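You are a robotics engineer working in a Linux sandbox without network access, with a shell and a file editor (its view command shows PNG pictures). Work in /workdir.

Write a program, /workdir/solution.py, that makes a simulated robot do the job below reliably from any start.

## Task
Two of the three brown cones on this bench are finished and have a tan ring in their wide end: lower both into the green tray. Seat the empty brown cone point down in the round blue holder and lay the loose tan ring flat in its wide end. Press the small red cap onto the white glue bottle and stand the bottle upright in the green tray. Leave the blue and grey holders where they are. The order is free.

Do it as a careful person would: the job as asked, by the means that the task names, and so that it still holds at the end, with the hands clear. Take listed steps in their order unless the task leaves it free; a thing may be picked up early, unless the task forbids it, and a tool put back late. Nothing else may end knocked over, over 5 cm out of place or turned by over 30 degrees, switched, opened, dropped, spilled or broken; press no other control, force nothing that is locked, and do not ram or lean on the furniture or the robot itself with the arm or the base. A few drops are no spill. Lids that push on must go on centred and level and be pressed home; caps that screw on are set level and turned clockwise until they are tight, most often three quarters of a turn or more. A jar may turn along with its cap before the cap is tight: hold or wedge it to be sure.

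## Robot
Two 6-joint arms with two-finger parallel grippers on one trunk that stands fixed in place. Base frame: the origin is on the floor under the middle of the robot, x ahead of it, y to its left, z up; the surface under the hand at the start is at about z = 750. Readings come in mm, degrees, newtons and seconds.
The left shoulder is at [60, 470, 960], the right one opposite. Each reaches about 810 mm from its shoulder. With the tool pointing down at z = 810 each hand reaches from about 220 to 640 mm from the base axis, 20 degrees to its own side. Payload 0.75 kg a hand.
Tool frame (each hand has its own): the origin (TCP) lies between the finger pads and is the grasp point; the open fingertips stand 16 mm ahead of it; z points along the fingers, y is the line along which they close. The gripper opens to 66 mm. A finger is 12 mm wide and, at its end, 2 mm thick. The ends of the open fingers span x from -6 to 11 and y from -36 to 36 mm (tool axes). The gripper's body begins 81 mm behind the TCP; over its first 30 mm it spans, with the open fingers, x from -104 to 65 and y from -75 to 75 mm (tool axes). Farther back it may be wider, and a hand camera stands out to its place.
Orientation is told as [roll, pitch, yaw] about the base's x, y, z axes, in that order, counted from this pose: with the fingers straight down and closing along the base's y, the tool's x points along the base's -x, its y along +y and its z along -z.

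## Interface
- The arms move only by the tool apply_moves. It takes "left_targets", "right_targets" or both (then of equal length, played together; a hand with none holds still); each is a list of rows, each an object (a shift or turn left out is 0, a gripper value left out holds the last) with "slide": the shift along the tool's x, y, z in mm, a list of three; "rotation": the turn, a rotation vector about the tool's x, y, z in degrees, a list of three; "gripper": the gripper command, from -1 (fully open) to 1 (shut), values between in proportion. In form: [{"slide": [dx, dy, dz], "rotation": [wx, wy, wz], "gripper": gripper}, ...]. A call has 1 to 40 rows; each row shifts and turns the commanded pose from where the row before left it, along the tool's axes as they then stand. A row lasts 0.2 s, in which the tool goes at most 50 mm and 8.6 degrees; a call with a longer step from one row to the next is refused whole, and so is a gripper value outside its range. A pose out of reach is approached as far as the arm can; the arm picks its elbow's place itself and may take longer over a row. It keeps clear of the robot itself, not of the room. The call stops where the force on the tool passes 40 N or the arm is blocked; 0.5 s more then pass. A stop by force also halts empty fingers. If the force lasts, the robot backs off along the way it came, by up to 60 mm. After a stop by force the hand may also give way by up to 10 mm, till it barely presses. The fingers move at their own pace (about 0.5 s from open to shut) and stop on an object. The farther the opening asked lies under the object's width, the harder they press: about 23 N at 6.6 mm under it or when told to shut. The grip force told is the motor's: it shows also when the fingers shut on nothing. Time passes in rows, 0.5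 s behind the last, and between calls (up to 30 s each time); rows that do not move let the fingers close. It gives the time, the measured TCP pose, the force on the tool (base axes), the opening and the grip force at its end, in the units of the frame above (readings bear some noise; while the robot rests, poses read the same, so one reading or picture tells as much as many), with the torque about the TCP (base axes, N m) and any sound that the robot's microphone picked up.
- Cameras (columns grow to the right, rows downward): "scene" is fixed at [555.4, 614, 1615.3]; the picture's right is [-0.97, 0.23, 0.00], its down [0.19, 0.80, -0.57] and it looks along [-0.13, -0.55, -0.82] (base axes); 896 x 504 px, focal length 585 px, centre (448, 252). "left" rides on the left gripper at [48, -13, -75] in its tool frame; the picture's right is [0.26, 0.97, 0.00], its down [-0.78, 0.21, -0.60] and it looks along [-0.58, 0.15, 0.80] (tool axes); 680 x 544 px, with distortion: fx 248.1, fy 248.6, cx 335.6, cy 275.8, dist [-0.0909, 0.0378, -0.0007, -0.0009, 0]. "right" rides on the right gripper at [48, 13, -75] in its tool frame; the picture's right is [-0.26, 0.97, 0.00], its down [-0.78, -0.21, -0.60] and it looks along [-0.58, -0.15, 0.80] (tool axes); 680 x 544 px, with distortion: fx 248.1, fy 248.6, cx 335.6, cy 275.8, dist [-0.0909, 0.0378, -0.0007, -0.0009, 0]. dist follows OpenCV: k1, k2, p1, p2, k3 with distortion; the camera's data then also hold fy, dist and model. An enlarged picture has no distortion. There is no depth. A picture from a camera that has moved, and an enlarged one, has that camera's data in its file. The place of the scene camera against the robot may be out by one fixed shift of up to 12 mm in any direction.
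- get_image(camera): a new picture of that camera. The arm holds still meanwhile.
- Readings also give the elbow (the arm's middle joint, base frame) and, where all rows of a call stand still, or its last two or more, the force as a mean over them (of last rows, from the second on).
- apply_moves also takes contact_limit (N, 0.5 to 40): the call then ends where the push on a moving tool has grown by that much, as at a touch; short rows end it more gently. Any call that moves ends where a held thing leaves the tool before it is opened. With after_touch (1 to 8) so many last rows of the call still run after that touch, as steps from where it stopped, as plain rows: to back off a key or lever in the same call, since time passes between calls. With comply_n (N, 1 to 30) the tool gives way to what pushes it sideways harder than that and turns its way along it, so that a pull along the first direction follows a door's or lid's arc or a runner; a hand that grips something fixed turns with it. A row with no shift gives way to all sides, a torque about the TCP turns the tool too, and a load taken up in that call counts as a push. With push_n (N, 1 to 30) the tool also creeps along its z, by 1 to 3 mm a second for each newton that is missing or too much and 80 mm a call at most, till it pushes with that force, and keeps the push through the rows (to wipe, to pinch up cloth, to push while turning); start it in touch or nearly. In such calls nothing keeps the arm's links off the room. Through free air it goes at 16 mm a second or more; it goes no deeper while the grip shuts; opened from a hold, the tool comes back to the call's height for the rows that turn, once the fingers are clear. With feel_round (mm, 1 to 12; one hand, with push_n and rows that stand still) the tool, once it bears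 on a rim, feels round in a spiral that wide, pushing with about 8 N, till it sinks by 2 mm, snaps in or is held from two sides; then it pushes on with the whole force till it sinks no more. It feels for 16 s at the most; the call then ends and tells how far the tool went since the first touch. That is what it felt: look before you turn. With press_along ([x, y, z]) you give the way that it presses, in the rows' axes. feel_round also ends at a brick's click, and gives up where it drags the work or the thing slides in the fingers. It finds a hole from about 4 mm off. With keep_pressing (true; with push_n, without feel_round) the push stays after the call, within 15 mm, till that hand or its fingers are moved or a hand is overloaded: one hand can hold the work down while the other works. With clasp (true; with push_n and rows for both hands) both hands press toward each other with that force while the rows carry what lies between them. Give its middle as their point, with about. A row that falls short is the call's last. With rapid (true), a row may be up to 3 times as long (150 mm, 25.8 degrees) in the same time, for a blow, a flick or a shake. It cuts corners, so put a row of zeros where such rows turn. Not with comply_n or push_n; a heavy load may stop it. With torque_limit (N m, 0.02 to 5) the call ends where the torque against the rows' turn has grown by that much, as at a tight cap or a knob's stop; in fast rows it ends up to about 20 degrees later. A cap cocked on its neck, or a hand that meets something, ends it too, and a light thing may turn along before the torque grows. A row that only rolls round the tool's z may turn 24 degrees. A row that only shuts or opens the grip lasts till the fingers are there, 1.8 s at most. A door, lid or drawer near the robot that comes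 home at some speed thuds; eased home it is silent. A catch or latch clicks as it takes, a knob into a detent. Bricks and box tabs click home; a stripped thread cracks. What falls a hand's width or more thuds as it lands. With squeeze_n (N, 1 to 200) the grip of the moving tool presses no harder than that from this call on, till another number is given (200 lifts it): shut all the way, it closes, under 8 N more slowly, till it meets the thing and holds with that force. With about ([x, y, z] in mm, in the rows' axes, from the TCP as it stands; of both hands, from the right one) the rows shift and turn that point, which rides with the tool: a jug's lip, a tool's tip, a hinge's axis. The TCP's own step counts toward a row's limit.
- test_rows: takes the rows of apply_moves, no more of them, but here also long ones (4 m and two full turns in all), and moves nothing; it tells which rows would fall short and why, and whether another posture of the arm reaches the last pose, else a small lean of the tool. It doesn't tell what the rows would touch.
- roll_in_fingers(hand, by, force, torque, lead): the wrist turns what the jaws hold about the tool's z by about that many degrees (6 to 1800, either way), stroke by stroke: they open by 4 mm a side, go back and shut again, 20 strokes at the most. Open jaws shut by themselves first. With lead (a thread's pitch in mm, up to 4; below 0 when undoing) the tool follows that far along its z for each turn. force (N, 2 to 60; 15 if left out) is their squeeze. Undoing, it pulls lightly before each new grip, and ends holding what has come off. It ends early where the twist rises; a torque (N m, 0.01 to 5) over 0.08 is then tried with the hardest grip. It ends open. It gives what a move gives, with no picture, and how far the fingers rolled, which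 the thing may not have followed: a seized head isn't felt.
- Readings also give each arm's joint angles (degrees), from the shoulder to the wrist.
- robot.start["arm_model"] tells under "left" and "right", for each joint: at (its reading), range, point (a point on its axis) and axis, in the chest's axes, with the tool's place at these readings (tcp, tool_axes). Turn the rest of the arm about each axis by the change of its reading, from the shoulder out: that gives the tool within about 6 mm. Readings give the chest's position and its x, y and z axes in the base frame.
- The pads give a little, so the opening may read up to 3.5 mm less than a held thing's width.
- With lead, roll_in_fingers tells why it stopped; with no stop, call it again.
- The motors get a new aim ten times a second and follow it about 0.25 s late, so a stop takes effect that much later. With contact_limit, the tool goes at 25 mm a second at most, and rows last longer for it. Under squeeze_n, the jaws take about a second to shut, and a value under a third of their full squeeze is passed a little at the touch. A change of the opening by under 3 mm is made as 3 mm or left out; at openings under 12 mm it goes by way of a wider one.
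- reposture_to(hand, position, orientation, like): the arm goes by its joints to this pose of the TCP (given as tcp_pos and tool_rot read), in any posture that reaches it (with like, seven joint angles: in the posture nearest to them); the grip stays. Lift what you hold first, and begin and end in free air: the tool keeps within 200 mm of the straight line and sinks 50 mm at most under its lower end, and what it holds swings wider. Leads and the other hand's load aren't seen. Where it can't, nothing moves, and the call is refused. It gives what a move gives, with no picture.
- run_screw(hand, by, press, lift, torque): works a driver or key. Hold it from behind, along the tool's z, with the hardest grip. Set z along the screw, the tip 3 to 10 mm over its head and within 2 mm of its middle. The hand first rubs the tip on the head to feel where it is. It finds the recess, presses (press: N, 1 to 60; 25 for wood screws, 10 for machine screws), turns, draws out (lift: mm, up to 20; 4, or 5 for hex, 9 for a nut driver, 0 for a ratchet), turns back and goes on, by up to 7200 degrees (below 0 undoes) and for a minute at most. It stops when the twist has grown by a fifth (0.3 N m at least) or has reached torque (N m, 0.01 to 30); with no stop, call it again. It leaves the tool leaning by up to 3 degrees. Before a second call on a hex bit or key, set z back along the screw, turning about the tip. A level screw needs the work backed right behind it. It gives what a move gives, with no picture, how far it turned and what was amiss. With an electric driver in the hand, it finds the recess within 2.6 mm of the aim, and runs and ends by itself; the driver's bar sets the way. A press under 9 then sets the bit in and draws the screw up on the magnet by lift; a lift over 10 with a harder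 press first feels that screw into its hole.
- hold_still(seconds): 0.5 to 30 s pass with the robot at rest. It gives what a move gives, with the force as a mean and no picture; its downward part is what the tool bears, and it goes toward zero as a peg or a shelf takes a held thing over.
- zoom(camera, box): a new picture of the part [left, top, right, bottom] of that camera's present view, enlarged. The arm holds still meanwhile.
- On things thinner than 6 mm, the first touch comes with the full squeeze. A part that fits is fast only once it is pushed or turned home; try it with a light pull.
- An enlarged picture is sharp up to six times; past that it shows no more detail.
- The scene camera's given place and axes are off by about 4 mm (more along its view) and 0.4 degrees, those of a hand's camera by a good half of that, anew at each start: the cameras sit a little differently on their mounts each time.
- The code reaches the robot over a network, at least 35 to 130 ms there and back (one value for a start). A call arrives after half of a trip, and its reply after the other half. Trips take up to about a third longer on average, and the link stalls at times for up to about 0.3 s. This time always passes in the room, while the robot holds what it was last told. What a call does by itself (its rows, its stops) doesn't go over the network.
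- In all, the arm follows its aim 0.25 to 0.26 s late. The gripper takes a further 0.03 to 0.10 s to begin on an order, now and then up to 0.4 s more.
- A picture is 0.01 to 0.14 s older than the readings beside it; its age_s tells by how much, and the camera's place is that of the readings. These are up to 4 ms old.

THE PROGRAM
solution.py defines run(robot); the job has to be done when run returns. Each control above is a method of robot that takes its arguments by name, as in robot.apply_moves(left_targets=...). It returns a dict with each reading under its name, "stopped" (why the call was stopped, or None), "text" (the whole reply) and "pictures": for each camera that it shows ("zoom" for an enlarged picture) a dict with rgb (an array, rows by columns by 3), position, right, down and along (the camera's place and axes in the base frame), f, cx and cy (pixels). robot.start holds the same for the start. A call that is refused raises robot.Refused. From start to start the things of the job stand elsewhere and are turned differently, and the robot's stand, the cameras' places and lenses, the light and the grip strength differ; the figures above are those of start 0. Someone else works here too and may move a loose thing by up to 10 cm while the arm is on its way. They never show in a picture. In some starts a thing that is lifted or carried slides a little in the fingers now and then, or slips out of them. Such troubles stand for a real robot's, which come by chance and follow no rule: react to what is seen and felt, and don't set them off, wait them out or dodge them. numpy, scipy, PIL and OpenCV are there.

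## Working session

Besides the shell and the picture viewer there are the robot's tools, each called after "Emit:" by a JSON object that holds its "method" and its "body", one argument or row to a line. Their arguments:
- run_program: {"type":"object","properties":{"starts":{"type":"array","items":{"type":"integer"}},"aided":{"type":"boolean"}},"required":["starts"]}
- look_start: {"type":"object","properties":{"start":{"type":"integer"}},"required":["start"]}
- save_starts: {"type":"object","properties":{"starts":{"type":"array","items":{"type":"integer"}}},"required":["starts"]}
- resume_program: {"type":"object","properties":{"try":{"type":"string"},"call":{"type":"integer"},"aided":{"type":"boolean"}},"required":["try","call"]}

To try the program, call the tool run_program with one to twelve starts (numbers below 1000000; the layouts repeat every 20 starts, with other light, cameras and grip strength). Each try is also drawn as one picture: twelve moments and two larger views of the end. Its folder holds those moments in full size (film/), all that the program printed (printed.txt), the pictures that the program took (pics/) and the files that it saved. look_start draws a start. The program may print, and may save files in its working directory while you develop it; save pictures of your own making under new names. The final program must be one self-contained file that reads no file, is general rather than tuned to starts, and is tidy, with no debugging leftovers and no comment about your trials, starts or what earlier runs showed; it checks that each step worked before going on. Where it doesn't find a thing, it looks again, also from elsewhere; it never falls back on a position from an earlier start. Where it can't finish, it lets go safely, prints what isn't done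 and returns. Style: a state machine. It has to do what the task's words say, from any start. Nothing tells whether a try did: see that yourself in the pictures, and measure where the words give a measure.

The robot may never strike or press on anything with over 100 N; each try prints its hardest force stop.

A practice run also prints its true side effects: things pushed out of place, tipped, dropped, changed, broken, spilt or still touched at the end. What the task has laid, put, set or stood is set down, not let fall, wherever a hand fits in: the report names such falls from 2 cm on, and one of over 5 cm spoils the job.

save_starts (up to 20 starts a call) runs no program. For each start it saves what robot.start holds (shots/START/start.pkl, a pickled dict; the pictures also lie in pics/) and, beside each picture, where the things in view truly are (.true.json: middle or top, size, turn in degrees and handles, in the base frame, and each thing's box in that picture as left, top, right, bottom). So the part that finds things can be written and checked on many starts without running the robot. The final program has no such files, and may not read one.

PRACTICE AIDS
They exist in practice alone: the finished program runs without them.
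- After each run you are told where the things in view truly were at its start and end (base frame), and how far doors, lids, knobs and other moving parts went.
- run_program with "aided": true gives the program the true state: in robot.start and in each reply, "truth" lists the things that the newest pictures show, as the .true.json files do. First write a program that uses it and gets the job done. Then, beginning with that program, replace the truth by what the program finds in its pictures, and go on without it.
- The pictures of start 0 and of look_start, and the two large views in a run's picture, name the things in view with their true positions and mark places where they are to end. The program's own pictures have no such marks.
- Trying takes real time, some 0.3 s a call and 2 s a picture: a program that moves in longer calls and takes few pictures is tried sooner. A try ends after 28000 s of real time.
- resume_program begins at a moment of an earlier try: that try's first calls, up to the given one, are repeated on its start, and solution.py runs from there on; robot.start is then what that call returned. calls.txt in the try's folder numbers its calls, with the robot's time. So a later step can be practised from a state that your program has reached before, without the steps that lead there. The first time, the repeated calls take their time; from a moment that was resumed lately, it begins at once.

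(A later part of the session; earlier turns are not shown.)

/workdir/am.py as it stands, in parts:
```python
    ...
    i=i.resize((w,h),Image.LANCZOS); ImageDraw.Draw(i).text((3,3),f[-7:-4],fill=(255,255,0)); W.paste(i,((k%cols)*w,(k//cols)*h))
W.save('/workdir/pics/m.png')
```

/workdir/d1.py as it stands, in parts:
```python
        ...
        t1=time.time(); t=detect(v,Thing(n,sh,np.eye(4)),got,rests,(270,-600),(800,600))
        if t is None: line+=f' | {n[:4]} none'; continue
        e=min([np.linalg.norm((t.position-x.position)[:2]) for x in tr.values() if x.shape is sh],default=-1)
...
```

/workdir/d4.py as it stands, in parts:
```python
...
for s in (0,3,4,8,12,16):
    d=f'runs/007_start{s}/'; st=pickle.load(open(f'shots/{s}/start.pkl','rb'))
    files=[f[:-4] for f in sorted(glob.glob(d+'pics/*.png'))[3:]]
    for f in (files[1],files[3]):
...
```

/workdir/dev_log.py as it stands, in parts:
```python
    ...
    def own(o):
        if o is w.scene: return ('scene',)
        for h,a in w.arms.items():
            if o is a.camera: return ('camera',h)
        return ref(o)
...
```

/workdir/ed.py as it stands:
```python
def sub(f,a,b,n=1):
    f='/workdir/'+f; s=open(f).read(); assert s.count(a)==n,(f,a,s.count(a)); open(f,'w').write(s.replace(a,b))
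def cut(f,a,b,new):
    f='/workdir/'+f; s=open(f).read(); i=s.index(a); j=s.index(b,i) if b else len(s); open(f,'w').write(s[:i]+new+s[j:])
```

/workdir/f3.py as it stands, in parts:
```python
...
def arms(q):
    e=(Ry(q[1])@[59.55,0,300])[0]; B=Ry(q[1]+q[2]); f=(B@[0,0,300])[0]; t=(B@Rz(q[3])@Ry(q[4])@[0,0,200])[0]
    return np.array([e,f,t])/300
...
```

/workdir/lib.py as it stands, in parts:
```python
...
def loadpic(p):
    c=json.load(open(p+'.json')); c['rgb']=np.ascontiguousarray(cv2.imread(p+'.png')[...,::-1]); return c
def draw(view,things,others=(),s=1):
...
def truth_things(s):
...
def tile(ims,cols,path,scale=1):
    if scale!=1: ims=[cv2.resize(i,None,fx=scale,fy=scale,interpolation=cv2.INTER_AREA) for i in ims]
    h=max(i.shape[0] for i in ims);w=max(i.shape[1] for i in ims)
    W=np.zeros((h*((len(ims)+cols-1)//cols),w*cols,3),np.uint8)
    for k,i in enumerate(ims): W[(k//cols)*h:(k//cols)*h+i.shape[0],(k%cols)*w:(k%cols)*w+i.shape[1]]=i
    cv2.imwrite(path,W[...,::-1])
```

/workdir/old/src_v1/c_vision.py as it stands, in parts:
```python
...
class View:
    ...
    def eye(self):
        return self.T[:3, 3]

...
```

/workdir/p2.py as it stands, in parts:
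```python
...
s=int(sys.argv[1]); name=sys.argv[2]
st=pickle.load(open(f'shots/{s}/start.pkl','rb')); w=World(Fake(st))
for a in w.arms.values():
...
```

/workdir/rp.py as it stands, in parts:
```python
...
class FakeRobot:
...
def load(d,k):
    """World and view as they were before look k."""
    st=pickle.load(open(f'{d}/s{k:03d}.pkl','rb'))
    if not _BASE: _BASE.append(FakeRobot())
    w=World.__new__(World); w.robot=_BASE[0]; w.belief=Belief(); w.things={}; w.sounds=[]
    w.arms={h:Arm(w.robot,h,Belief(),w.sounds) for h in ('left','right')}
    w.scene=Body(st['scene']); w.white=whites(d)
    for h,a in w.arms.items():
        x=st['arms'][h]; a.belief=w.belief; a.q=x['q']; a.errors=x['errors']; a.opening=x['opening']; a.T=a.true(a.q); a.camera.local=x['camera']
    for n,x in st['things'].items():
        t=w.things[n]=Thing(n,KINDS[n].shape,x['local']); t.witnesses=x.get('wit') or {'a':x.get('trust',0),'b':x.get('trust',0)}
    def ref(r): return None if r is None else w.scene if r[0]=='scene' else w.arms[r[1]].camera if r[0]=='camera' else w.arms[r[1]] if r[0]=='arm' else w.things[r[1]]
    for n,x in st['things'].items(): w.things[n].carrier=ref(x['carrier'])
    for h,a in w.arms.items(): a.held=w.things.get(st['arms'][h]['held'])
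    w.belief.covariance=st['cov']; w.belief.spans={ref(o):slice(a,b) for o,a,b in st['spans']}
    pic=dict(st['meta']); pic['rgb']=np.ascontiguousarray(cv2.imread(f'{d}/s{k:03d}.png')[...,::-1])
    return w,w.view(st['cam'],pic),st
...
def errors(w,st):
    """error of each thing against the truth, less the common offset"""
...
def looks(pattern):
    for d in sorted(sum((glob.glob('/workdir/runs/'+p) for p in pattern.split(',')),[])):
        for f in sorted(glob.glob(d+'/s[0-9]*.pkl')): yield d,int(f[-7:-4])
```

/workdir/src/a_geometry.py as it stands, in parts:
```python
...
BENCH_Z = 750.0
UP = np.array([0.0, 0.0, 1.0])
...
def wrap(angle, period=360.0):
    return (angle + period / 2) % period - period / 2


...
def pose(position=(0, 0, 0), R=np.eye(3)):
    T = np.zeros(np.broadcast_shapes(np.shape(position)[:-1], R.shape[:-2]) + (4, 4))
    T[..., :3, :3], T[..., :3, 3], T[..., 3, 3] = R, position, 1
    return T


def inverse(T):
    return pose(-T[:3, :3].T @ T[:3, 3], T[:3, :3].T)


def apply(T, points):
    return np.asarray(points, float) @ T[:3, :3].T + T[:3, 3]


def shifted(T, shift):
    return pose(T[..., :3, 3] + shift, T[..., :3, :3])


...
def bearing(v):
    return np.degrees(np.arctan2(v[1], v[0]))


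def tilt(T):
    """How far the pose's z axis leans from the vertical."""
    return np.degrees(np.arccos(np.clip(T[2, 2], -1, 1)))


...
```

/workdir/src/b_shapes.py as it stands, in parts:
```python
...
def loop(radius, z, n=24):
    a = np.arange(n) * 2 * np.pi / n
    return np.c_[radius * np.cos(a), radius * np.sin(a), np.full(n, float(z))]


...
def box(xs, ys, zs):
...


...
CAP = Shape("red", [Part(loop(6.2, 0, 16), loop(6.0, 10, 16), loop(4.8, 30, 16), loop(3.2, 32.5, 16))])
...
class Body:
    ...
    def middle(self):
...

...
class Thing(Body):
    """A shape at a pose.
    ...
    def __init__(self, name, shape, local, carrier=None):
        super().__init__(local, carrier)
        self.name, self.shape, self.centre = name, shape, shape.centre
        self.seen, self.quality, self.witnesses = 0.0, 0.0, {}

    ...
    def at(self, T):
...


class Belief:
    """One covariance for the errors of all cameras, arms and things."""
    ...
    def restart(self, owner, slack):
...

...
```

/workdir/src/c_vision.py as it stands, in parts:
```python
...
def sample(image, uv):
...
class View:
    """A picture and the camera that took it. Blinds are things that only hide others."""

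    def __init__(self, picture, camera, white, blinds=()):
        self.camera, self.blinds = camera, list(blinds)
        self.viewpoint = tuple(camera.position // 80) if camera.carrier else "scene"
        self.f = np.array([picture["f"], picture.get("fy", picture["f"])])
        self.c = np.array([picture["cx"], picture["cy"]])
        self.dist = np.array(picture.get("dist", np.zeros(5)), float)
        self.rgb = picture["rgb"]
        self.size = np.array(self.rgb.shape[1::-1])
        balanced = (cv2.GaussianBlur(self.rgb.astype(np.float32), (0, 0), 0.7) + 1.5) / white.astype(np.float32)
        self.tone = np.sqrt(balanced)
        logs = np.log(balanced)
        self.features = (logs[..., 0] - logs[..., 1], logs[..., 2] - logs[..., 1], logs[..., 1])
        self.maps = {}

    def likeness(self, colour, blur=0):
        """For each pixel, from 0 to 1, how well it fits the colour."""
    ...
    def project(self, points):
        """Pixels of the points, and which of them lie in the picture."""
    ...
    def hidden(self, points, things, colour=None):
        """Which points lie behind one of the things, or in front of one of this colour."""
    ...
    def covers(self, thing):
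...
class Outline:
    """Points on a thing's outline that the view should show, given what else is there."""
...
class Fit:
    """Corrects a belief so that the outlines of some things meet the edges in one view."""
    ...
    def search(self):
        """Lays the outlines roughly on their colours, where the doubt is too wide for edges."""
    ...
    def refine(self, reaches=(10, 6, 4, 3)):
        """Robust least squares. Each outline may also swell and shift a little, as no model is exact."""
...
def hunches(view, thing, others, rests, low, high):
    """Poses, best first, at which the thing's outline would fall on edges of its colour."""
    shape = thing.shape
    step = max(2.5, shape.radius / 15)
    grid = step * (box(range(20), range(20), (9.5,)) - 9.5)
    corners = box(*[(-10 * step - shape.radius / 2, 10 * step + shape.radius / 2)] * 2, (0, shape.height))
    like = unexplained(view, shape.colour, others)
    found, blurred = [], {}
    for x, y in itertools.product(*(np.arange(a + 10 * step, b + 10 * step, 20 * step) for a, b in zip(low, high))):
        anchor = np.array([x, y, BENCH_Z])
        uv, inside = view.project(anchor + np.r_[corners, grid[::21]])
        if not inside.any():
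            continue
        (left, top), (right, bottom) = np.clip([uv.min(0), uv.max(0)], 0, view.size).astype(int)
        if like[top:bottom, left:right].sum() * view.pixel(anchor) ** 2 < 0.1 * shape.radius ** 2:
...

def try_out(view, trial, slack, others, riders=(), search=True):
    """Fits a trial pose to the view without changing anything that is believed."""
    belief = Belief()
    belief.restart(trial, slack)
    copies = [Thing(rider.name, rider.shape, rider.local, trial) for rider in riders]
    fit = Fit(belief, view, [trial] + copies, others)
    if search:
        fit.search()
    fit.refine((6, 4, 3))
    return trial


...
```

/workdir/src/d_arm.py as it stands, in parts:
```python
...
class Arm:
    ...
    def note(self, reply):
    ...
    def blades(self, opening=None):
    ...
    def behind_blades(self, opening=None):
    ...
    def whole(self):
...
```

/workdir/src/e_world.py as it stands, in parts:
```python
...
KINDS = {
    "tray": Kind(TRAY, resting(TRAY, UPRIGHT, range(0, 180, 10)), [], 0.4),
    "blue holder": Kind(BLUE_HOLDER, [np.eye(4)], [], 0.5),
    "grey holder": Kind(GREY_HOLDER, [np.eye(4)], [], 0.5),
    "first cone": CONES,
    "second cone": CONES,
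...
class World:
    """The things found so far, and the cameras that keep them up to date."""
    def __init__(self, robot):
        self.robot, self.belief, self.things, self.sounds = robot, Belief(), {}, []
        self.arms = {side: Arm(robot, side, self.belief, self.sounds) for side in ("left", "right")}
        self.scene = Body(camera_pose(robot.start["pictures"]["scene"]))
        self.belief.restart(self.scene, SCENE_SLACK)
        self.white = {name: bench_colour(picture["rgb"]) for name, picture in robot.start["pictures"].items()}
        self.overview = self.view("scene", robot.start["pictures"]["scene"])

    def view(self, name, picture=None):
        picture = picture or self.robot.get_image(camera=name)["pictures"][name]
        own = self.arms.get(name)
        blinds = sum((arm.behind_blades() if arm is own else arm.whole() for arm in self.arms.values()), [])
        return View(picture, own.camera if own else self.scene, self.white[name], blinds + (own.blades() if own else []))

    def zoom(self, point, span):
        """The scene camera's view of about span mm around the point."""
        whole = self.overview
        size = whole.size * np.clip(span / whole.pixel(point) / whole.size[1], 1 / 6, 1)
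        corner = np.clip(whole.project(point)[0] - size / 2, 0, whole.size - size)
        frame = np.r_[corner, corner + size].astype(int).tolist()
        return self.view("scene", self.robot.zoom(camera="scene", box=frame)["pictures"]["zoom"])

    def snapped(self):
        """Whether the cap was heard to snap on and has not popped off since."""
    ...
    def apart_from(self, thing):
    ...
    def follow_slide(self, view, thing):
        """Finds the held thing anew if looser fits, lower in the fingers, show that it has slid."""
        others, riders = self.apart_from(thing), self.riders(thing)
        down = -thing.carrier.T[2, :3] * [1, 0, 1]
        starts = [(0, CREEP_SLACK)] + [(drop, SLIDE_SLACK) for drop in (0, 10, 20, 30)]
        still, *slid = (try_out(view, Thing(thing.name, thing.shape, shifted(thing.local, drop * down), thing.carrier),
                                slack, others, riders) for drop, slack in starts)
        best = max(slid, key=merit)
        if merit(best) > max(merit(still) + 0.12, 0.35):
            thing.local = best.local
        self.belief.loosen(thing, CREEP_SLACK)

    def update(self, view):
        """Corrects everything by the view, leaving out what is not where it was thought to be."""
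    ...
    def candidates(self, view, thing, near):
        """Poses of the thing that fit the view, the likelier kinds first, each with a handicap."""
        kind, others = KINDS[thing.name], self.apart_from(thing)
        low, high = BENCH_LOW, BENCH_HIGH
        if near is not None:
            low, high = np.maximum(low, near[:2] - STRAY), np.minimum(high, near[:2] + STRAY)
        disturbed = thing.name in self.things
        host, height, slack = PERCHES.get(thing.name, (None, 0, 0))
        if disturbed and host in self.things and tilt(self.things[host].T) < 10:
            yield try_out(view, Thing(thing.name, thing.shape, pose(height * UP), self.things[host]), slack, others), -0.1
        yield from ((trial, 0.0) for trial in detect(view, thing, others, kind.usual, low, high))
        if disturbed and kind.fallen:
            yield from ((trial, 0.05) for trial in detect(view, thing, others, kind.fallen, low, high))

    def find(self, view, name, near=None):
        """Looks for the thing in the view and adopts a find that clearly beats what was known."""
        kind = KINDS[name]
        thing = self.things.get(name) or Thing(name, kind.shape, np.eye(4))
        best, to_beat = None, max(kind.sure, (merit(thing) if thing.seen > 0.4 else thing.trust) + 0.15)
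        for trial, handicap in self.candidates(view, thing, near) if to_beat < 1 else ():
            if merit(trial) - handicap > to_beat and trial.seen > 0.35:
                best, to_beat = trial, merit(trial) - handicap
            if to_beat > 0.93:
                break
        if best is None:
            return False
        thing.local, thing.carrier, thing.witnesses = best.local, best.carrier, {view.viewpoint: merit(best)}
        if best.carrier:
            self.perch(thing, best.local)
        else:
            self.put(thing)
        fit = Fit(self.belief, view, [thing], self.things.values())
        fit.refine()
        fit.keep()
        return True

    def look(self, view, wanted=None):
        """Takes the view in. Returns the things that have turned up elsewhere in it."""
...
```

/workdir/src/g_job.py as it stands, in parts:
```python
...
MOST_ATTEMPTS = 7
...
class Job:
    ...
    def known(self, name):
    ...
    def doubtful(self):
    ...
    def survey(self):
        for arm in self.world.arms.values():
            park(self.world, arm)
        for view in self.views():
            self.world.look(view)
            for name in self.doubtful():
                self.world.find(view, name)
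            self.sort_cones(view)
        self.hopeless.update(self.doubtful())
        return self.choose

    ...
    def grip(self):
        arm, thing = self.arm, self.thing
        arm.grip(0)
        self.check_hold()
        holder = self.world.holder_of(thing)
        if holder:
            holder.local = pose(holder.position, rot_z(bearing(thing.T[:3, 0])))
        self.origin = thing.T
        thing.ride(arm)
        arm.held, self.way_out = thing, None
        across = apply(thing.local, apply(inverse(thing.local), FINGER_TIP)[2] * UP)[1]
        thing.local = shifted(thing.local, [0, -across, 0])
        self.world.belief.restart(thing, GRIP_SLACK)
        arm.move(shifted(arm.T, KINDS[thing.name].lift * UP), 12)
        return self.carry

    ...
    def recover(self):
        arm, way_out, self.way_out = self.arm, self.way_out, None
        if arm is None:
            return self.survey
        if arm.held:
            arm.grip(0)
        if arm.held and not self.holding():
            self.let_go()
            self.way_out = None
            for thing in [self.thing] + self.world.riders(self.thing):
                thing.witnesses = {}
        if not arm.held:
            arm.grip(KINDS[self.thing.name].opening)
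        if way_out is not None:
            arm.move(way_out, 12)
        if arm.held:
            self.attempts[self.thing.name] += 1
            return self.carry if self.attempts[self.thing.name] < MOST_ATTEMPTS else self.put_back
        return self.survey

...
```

```bash
cd /workdir && python - <<'E'
from ed import *
f='src/c_vision.py'
sub(f,'''    corners = box(*[(-10 * step - shape.radius / 2, 10 * step + shape.radius / 2)] * 2, (0, shape.height))
''','''    half, top = 10 * step + shape.radius / 2, max(apply(rest, shape.points)[:, 2].max() for rest in rests)
    corners = box((-half, half), (-half, half), (0, top))
''')
cut(f,'def try_out(',None,'''def try_out(view, trial, slack, others, riders=(), search=False):
    """Fits a trial pose, along with what rides on the thing, without changing what is believed."""
    belief = Belief()
    belief.restart(trial, slack)
    copies = [Thing(rider.name, rider.shape, rider.local, trial) for rider in riders]
    fit = Fit(belief, view, [trial] + copies, others)
    if search:
        fit.search()
    fit.refine((6, 4, 3))
    trial.quality = np.mean([trial.quality] + [copy.quality for copy in copies if copy.seen > 0.3])
    return trial


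def detect(view, thing, riders, others, rests, low, high):
    """The thing at poses that fit the view, between two corners of the bench.

    If something rides on it, that is looked for instead, as it stands out better.
    """
    mark, offset = (riders[0], riders[0].local) if riders else (thing, np.eye(4))
    rests = [shifted(rest @ offset, -apply(rest @ offset, mark.centre) * [1, 1, 0]) for rest in rests]
    slack = [0.15 * thing.shape.radius + 3] * 2 + [2, 0.5, 0.5, 12]
    for T in hunches(view, mark, others, rests, low, high):
        trial = try_out(view, thing.at(T @ inverse(offset)), slack, others, riders)
        if (low < trial.middle[:2]).all() and (trial.middle[:2] < high).all():
            yield trial
''')
f='src/e_world.py'
sub(f,"slack, others, riders) for drop","slack, others, riders, True) for drop")
cut(f,'''        if disturbed and host in''','''    def find(''','''        if disturbed and host in self.things and tilt(self.things[host].T) < 10:
            trial = Thing(thing.name, thing.shape, pose(height * UP), self.things[host])
            yield try_out(view, trial, slack, others, search=True), -0.1
        riders = [t for t in self.riders(thing) if t.shape is CAP and self.snapped()]
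        for rests, handicap in ((kind.usual, 0.0), (kind.fallen * disturbed, 0.05)):
            for trial in detect(view, thing, riders, others, rests, low, high) if rests else ():
                yield trial, handicap

''')
sub(f,'''        kind = KINDS[name]
        thing = self.things.get(name) or''','''        if name == "cap" and self.snapped():
            return False
        kind = KINDS[name]
        thing = self.things.get(name) or''')
f='src/g_job.py'
sub(f,'''            return self.carry if self.attempts[self.thing.name] < MOST_ATTEMPTS else self.put_back
''','''            go_on = self.attempts[self.thing.name] < MOST_ATTEMPTS and self.known(self.host.name)
            return self.carry if go_on else self.put_back
''')
E
cat > d5.py <<'E'
from rp import *
# first scene view of every start
for s in range(20):
    r=FakeRobot(); r.start=pickle.load(open(f'shots/{s}/start.pkl','rb')); w=World(r); tr=truth_things(s); v=w.overview; line=''; t0=time.time()
    for n in KINDS:
        if not w.find(v,n): line+=f' | {n[:4]} none    '; continue
        t=w.things[n]; x=min([x for x in tr.values() if x.shape is t.shape],key=lambda x:np.linalg.norm(t.position-x.position)); e=np.linalg.norm((t.position-x.position)[:2])
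        bad=e>25 or n=='tray' and abs(wrap(bearing(t.T[:3,0])-bearing(x.T[:3,0]),180))>8
        line+=' | %s %.2f%s'%(n[:4],t.trust,' !%3d'%e if bad else '    ')
    print('%2d'%s,line,'%.1fs'%(time.time()-t0))
E
timeout 500 python d5.py
```

```text
 0  | tray 0.87     | blue 0.69     | grey 0.73     | firs 0.90     | seco 0.90     | empt 0.86     | ring 0.78     | cap none     | bott 0.72     2.0s
 1  | tray 0.54     | blue 0.80     | grey 0.75     | firs 0.90     | seco 0.89     | empt 0.66     | ring 0.90     | cap 0.90     | bott 0.78     2.0s
 2  | tray 0.56     | blue 0.78     | grey 0.70     | firs 0.90     | seco 0.90     | empt 0.85     | ring 0.89     | cap 0.90     | bott 0.58     1.7s
 3  | tray 0.79     | blue 0.70     | grey 0.70     | firs 0.90     | seco 0.90     | empt 0.90     | ring 0.89     | cap 0.80     | bott 0.62     1.9s
 4  | tray 0.87     | blue 0.73     | grey 0.77     | firs 0.90     | seco 0.90     | empt 0.90     | ring 0.90     | cap 0.85 ! 60 | bott 0.57     1.5s
 5  | tray 0.67     | blue 0.82     | grey 0.68     | firs 0.90     | seco 0.90     | empt 0.90     | ring 0.83     | cap 0.90     | bott 0.57     2.4s
 6  | tray 0.62     | blue 0.75     | grey 0.64     | firs 0.90     | seco 0.90     | empt 0.74     | ring 0.86     | cap 0.90     | bott 0.85     2.4s
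 7  | tray 0.86     | blue 0.75     | grey 0.67     | firs 0.90     | seco 0.90     | empt 0.80     | ring 0.90     | cap 0.90     | bott 0.68     2.6s
 8  | tray 0.78     | blue 0.70     | grey 0.66     | firs 0.90     | seco 0.90     | empt 0.90     | ring 0.87     | cap 0.90     | bott 0.57     1.9s
 9  | tray 0.86     | blue 0.74     | grey 0.74     | firs 0.90     | seco 0.90     | empt 0.90     | ring 0.81     | cap 0.90     | bott 0.74     2.1s
10  | tray 0.72     | blue 0.77     | grey 0.77     | firs 0.90     | seco 0.90     | empt 0.90     | ring 0.90     | cap 0.90     | bott 0.86     1.7s
11  | tray 0.71     | blue 0.76     | grey 0.66     | firs 0.90     | seco 0.90     | empt 0.85     | ring 0.81     | cap 0.90     | bott 0.65     1.6s
12  | tray 0.70     | blue 0.79     | grey 0.58     | firs 0.90     | seco 0.90     | empt 0.90     | ring 0.90     | cap none     | bott 0.61     1.8s
13  | tray 0.81     | blue 0.81     | grey 0.71     | firs 0.90     | seco 0.90     | empt 0.86     | ring 0.87     | cap 0.90     | bott 0.60     2.4s
14  | tray 0.87     | blue 0.74     | grey 0.76     | firs 0.90     | seco 0.90     | empt 0.74     | ring 0.90     | cap none     | bott 0.75     1.9s
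15  | tray 0.55     | blue 0.80     | grey 0.81     | firs 0.90     | seco 0.90     | empt 0.85     | ring 0.85     | cap 0.85 !302 | bott 0.86     2.0s
16  | tray 0.76     | blue 0.74     | grey 0.74     | firs 0.90     | seco 0.90     | empt 0.90     | ring 0.80     | cap 0.90     | bott 0.54     1.9s
17  | tray 0.89     | blue 0.70     | grey 0.73     | firs 0.90     | seco 0.90     | empt 0.87     | ring 0.84     | cap 0.90     | bott 0.79     2.2s
18  | tray 0.89     | blue 0.69     | grey 0.69     | firs 0.90     | seco 0.90     | empt 0.87     | ring 0.90     | cap 0.90     | bott 0.81     2.0s
19  | tray 0.63 ! 37 | blue 0.73     | grey 0.72     | firs 0.90     | seco 0.90     | empt 0.86     | ring 0.90     | cap 0.90     | bott 0.76     2.3s
```

```bash
cd /workdir && python - <<'E'
from ed import *
sub('src/g_job.py','''            self.world.look(view)
            for name in self.doubtful():
                self.world.find(view, name)
''','''            doubtful = self.doubtful()
            self.world.look(view)
            for name in KINDS:
                if name in doubtful + self.doubtful():
                    self.world.find(view, name)
''')
E
cat > d2.py <<'E'
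from lib import *
class Fake:
    class Refused(Exception): pass
    def __init__(s,start): s.start=start
ims=[]
for s in [int(a) for a in sys.argv[1:]] or (0,3,4,7,8,12,13,14,16,19):
    d=f'runs/007_start{s}/'; log=pickle.load(open(d+'log.pkl','rb')); st=pickle.load(open(f'shots/{s}/start.pkl','rb')); tr=truth_things(s)
    w=World(Fake(st)); files=[f[:-4] for f in sorted(glob.glob(d+'pics/*.png'))[3:]]
    log.insert(1,('scene',log[0][1],None)); print('start',s)
    doubt=lambda:[n for n in KINDS if n not in w.things or w.things[n].trust<1]
    for k,(f,(cam,state,_)) in enumerate(zip(files,log)):
        if k==1: continue
        t0=time.time()
        for h,a in w.arms.items(): a.note(state[h])
        v=w.view(cam,loadpic(f)); D=doubt(); w.look(v); t1=time.time()
        got=[n for n in KINDS if n in D+doubt() and w.find(v,n)]
        l='  %-5s %.1f'%(cam,time.time()-t1)
        for n,t in w.things.items():
            e=min([np.linalg.norm((t.position-x.position)[:2]) for x in tr.values() if x.shape is t.shape],default=-1)
            l+='|%s %.1f %.2f %.1f%s%s'%(n[:2],t.seen,t.quality,t.trust,'*'*(n in got),' !%d'%e if e>20 else '')
        print(l); ims.append(draw(v,list(w.things.values())))
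tile(ims[:6],3,'pics/m.png',0.6)
E
timeout 550 python d2.py 19 0 4 12 14
```

```text
start 19
  scene 2.3|tr 1.0 0.63 0.6* !37|bl 0.9 0.74 0.7*|gr 0.8 0.71 0.7*|fi 0.7 0.96 0.9*|se 1.0 0.91 0.9*|em 0.7 0.79 0.8*|ri 1.0 0.95 0.9*|ca 1.0 0.99 0.9*|bo 1.0 0.72 0.7*
  right 5.1|tr 0.8 0.75 0.7*|bl 0.8 0.99 1.6|gr 0.0 0.00 0.7|fi 0.6 0.98 1.8|se 0.8 0.66 1.6|em 0.0 0.00 0.8|ri 1.0 0.79 1.7|ca 0.1 0.00 0.9|bo 1.0 0.51 1.2
  right 0.4|tr 0.7 0.81 1.5|bl 0.4 1.00 2.4|gr 0.7 0.81 1.5|fi 0.0 0.00 1.8|se 1.0 0.73 2.3|em 0.7 0.99 1.7|ri 0.0 0.00 1.7|ca 1.0 1.00 1.8|bo 1.0 0.62 1.9
start 0
  scene 2.0|tr 1.0 0.95 0.9*|bl 1.0 0.70 0.7*|gr 0.9 0.72 0.7*|fi 0.7 0.99 0.9*|se 1.0 1.00 0.9*|em 0.7 0.91 0.9*|ri 1.0 0.76 0.8*|bo 1.0 0.74 0.7*
  left  4.6|tr 0.7 0.85 0.8*|bl 0.4 0.98 1.5|gr 0.1 0.00 0.7|fi 1.0 0.95 1.8|se 1.0 0.89 1.8|em 0.0 0.00 0.9|ri 0.0 0.00 0.8|bo 0.7 0.53 1.3|ca 1.0 0.78 0.8* !187
  right 2.5|tr 0.7 0.71 1.6|bl 0.4 1.00 2.3|gr 0.6 0.89 1.6|fi 0.0 0.00 1.8|se 1.0 0.87 2.7|em 0.7 0.92 1.8|ri 1.0 0.88 0.9* !488|bo 1.0 0.46 1.7|ca 1.0 0.24 -0.5 !188
start 4
  scene 1.6|tr 1.0 0.86 0.9*|bl 1.0 0.74 0.7*|gr 1.0 0.77 0.8*|fi 1.0 0.99 0.9*|se 0.7 0.99 0.9*|em 0.7 1.00 0.9*|ri 1.0 0.95 0.9*|bo 1.0 0.65 0.6*
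  right 3.7|tr 0.9 0.92 1.8|bl 0.8 1.00 1.6|gr 0.1 0.96 0.8|fi 1.0 0.96 1.8|se 0.0 0.00 0.9|em 0.6 0.98 1.8|ri 0.8 0.91 0.9* !205|bo 0.5 0.53 1.1|ca 1.0 1.00 0.9*
  right 0.0|tr 0.7 0.92 2.7|bl 0.8 1.00 2.5|gr 0.7 0.98 1.7|fi 0.0 0.00 1.8|se 0.7 1.00 1.8|em 0.2 1.00 1.8|ri 0.0 0.00 0.9 !205|bo 1.0 0.49 1.6|ca 1.0 1.00 1.8
start 12
  scene 1.9|tr 1.0 0.87 0.7*|bl 1.0 0.79 0.8*|gr 0.8 0.60 0.6*|fi 0.7 0.98 0.9*|se 0.7 1.00 0.9*|em 1.0 0.89 0.9*|ri 1.0 0.91 0.9*|bo 1.0 0.62 0.6*
  left  4.0|tr 0.8 0.71 1.4|bl 0.5 0.99 1.7|gr 0.0 0.00 0.6|fi 1.0 0.83 1.7|se 0.1 0.00 0.9|em 0.6 0.93 1.8|ri 0.2 0.99 0.9|bo 0.8 0.46 1.1|ca 1.0 1.00 0.9*
  right 0.0|tr 0.7 0.77 2.2|bl 0.1 0.00 1.7|gr 0.6 0.97 1.5|fi 0.0 0.00 1.7|se 0.7 0.93 1.8|em 1.0 0.75 2.6|ri 0.0 0.00 0.9|bo 0.9 0.77 1.8|ca 0.6 1.00 1.8
start 14
  scene 2.0|tr 1.0 0.87 0.8*|bl 1.0 0.72 0.7*|gr 0.9 0.72 0.7*|fi 1.0 0.98 0.9*|se 0.7 0.99 0.9*|em 0.7 1.00 0.9*|ri 1.0 0.89 0.9*|bo 1.0 0.75 0.8*
  left  3.7|tr 0.7 0.77 1.6|bl 0.5 1.00 1.6|gr 0.1 0.00 0.7|fi 1.0 1.00 1.8|se 1.0 0.87 1.8|em 0.0 0.00 0.9|ri 0.0 0.00 0.9|bo 1.0 0.74 1.5|ca 1.0 1.00 0.9*
  right 0.2|tr 0.7 0.71 2.3|bl 0.3 0.99 2.3|gr 0.6 0.83 1.6|fi 1.0 0.95 2.7|se 0.0 0.00 1.8|em 0.7 0.90 1.8|ri 0.0 0.00 0.9|bo 0.9 0.56 2.1|ca 0.2 0.00 0.9
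```

```bash
cd /workdir && python - <<'E'
from ed import *
f='src/e_world.py'
sub(f,'''        disturbed = thing.name in self.things
''','''        disturbed = thing.name in self.things and thing.trust <= 0
''')
sub(f,'if disturbed and host in self.things and','if thing.handled and host in self.things and')
sub('src/b_shapes.py','self.seen, self.quality, self.witnesses = 0.0, 0.0, {}','self.seen, self.quality, self.witnesses, self.handled = 0.0, 0.0, {}, False')
sub('src/g_job.py','''        self.origin = thing.T
''','''        self.origin, thing.handled = thing.T, True
''')
E
cat > d6.py <<'E'
from rp import *
for d,k in looks(sys.argv[1]):
    if '010_start0' in d and k>75 or k==1: continue
    w,v,st=load(d,k); e0=errors(w,st); t0=time.time()
    for t in w.things.values(): t.witnesses={'scene':0.8,'x':0.8}
    held=v.camera.carrier and v.camera.carrier.held
    moved=w.look(v); e=errors(w,st); notes=[]
    for n,t in w.things.items():
        if n not in e: continue
        a,b=np.linalg.norm(e0[n]),np.linalg.norm(e[n])
        if t.trust<0 and a<5: notes.append('refuted %s %.1f %.2f'%(n,t.seen,t.quality))
        if t in moved: notes.append('moved %s %d->%d'%(n,a,b))
        elif b>4.5 and (b>a+1.5 or t is held): notes.append('worse %s %.1f->%.1f q%.2f'%(n,a,b,t.quality))
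        elif a>8 and b>8 and t.seen>0.5 and t.trust>0: notes.append('kept wrong %s %d q%.2f'%(n,b,t.quality))
    if notes: print(d[14:],k,st['cam'],'%.1fs'%(time.time()-t0),notes)
E
timeout 560 python d6.py '009*,010*'
```

```text
009_start10 27 right 0.9s ['worse cap 22.2->14.1 q0.95']
010_start0 7 left 0.1s ['kept wrong cap 124 q0.73']
010_start1 6 left 0.2s ['kept wrong tray 117 q0.31']
010_start1 14 left 0.2s ['worse tray 8.6->11.7 q0.66']
010_start2 47 left 0.7s ['moved ring 84->2']
010_start3 29 right 0.1s ['worse cap 4.3->7.7 q1.00']
010_start3 30 scene 1.0s ['refuted bottle 0.7 0.21']
010_start3 31 scene 1.0s ['refuted bottle 0.7 0.23']
010_start3 34 scene 0.7s ['moved cap 175->147', 'kept wrong bottle 201 q0.60']
010_start3 37 scene 0.1s ['kept wrong cap 258 q0.50', 'kept wrong bottle 201 q0.59']
010_start3 40 scene 0.1s ['kept wrong cap 258 q0.54', 'kept wrong bottle 201 q0.53']
010_start3 43 scene 0.1s ['kept wrong cap 257 q0.54', 'kept wrong bottle 201 q0.56']
010_start3 46 scene 0.1s ['kept wrong cap 257 q0.53', 'kept wrong bottle 201 q0.59']
010_start3 49 scene 0.1s ['kept wrong cap 257 q0.53', 'kept wrong bottle 201 q0.52']
```

```bash
cd /workdir && python - <<'E'
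from rp import *
ims=[]
for k in (3,4,5,6,7):
    w,v,st=load('runs/010_start0',k)
    if 'cap' not in w.things: continue
    w.update(v); t=w.things['cap']; uv=v.project(t.middle)[0]; print(k,st['cam'],t.middle,t.seen,t.quality,uv)
    im=draw(v,[t]); cv2.circle(im,tuple(np.clip(uv,-999,999).astype(int).tolist()),25,(255,255,0),1); ims.append(im[:420,:680])
tile(ims,3,'pics/m.png',0.75)
E
```

```text
6 scene [ 287.37 -243.58  766.26] 0.0 0.0 [547.79 -53.12]
7 left [ 287.16 -243.41  766.26] 1.0 0.7311309398524855 [137.89 170.14]
```

View /workdir/pics/m.png

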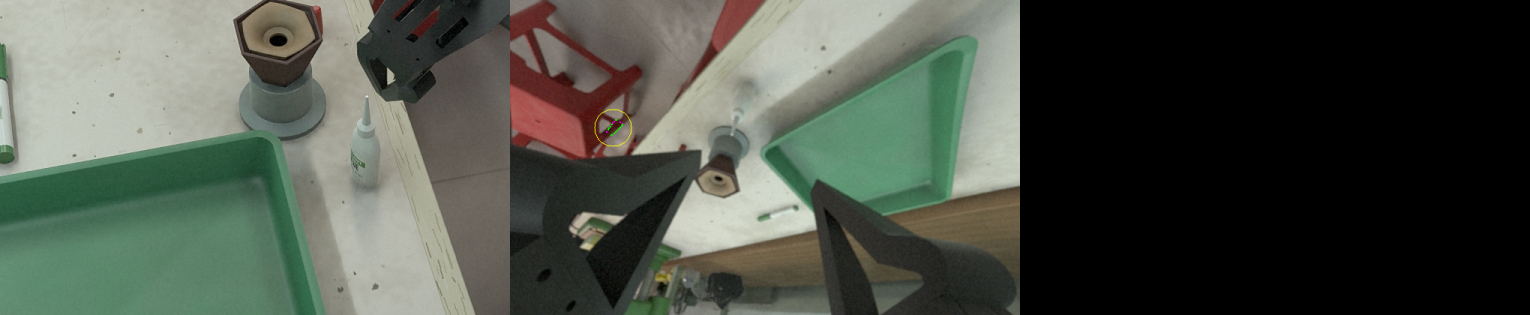

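```bash
cd /workdir && python - <<'E'
from ed import *
f='src/c_vision.py'
sub(f,'''        self.viewpoint = tuple(camera.position // 80) if camera.carrier else "scene"
''','')
sub(f,'''    def __init__(self, picture, camera, white, blinds=()):
        self.camera, self.blinds = camera, list(blinds)
''','''    def __init__(self, picture, camera, white, blinds, viewpoint):
        self.camera, self.blinds, self.viewpoint = camera, blinds, viewpoint
''')
sub(f,'''def detect(view''','''def grounded(view, thing, others):
    """Whether the view shows bench or tray around the thing, as opposed to the room beyond."""
    points = loop(thing.shape.radius + 12, BENCH_Z) + thing.middle * [1, 1, 0]
    uv, inside = view.project(points)
    inside &= ~view.hidden(points, others + view.blinds + [thing])
    ground = np.maximum(*(sample(view.likeness(colour), uv) for colour in ("bench", "green")))
    return inside.sum() < 6 or ground[inside].mean() > 0.45


def detect(view''')
sub(f,'(trial.middle[:2] < high).all():','(trial.middle[:2] < high).all() and grounded(view, trial, others):')
f='src/e_world.py'
cut(f,'        own = self.arms.get(name)','    def zoom(','''        own = self.arms.get(name)
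        camera = own.camera if own else self.scene
        blinds = [part for arm in self.arms.values()
                  for part in (arm.blades() + arm.behind_blades() if arm is own else arm.whole())]
        viewpoint = next((p for p in self.viewpoints if np.linalg.norm(p - camera.position) < 80), tuple(camera.position))
        self.viewpoints.add(viewpoint)
        return View(picture, camera, self.white[name], blinds, viewpoint)

''')
sub(f,'''        self.overview = self.view(''','''        self.viewpoints = set()
        self.overview = self.view(''')
sub('rp.py',"w.sounds=[]","w.sounds=[]; w.viewpoints=set()")
sub('d6.py',"{'scene':0.8,'x':0.8}","{v.viewpoint:0.8,'x':0.8}")
E
cat > d7.py <<'E'
from rp import *
def g(view,thing,others):
    points = loop(thing.shape.radius + 12, BENCH_Z) + thing.middle * [1, 1, 0]
    uv, inside = view.project(points)
    inside &= ~view.hidden(points, others + view.blinds + [thing])
    ground = np.maximum(*(sample(view.likeness(colour), uv) for colour in ("bench", "green")))
    return ground[inside].mean() if inside.sum()>=6 else 1
R=collections.defaultdict(list)
for d,k in looks('009*,010*'):
    if '010_start0' in d and k>75 or k%2==0: continue
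    w,v,st=load(d,k); e=errors(w,st)
    for n,t in w.things.items():
        if t.carrier is None and v.covers(t) and n in e:
            o=Outline(v,t,list(w.things.values())+v.blinds)
            if o.count/o.total>0.4: R[n,np.linalg.norm(e[n])<6].append(g(v,t,w.apart_from(t)))
for k,v in sorted(R.items()): print(k,len(v),np.percentile(v,[0,3,10,50]))
E
timeout 500 python d7.py
```

```text
('blue holder', np.True_) 64 [0.56 0.64 0.89 1.  ]
('bottle', np.False_) 4 [0.66 0.66 0.66 0.66]
('bottle', np.True_) 76 [0.63 0.8  0.86 0.95]
('cap', np.False_) 7 [0.37 0.37 0.37 0.38]
('cap', np.True_) 28 [0.54 0.7  0.84 1.  ]
('empty cone', np.True_) 68 [0.63 0.65 0.79 1.  ]
('first cone', np.True_) 75 [0.75 0.83 0.95 1.  ]
('grey holder', np.True_) 60 [0.95 0.97 0.98 1.  ]
('ring', np.False_) 1 [1. 1. 1. 1.]
('ring', np.True_) 37 [0.83 0.83 0.93 1.  ]
('second cone', np.False_) 1 [1. 1. 1. 1.]
('second cone', np.True_) 74 [0.94 0.95 0.96 1.  ]
('tray', np.False_) 1 [0.98 0.98 0.98 0.98]
('tray', np.True_) 93 [0.89 0.96 1.   1.  ]
```

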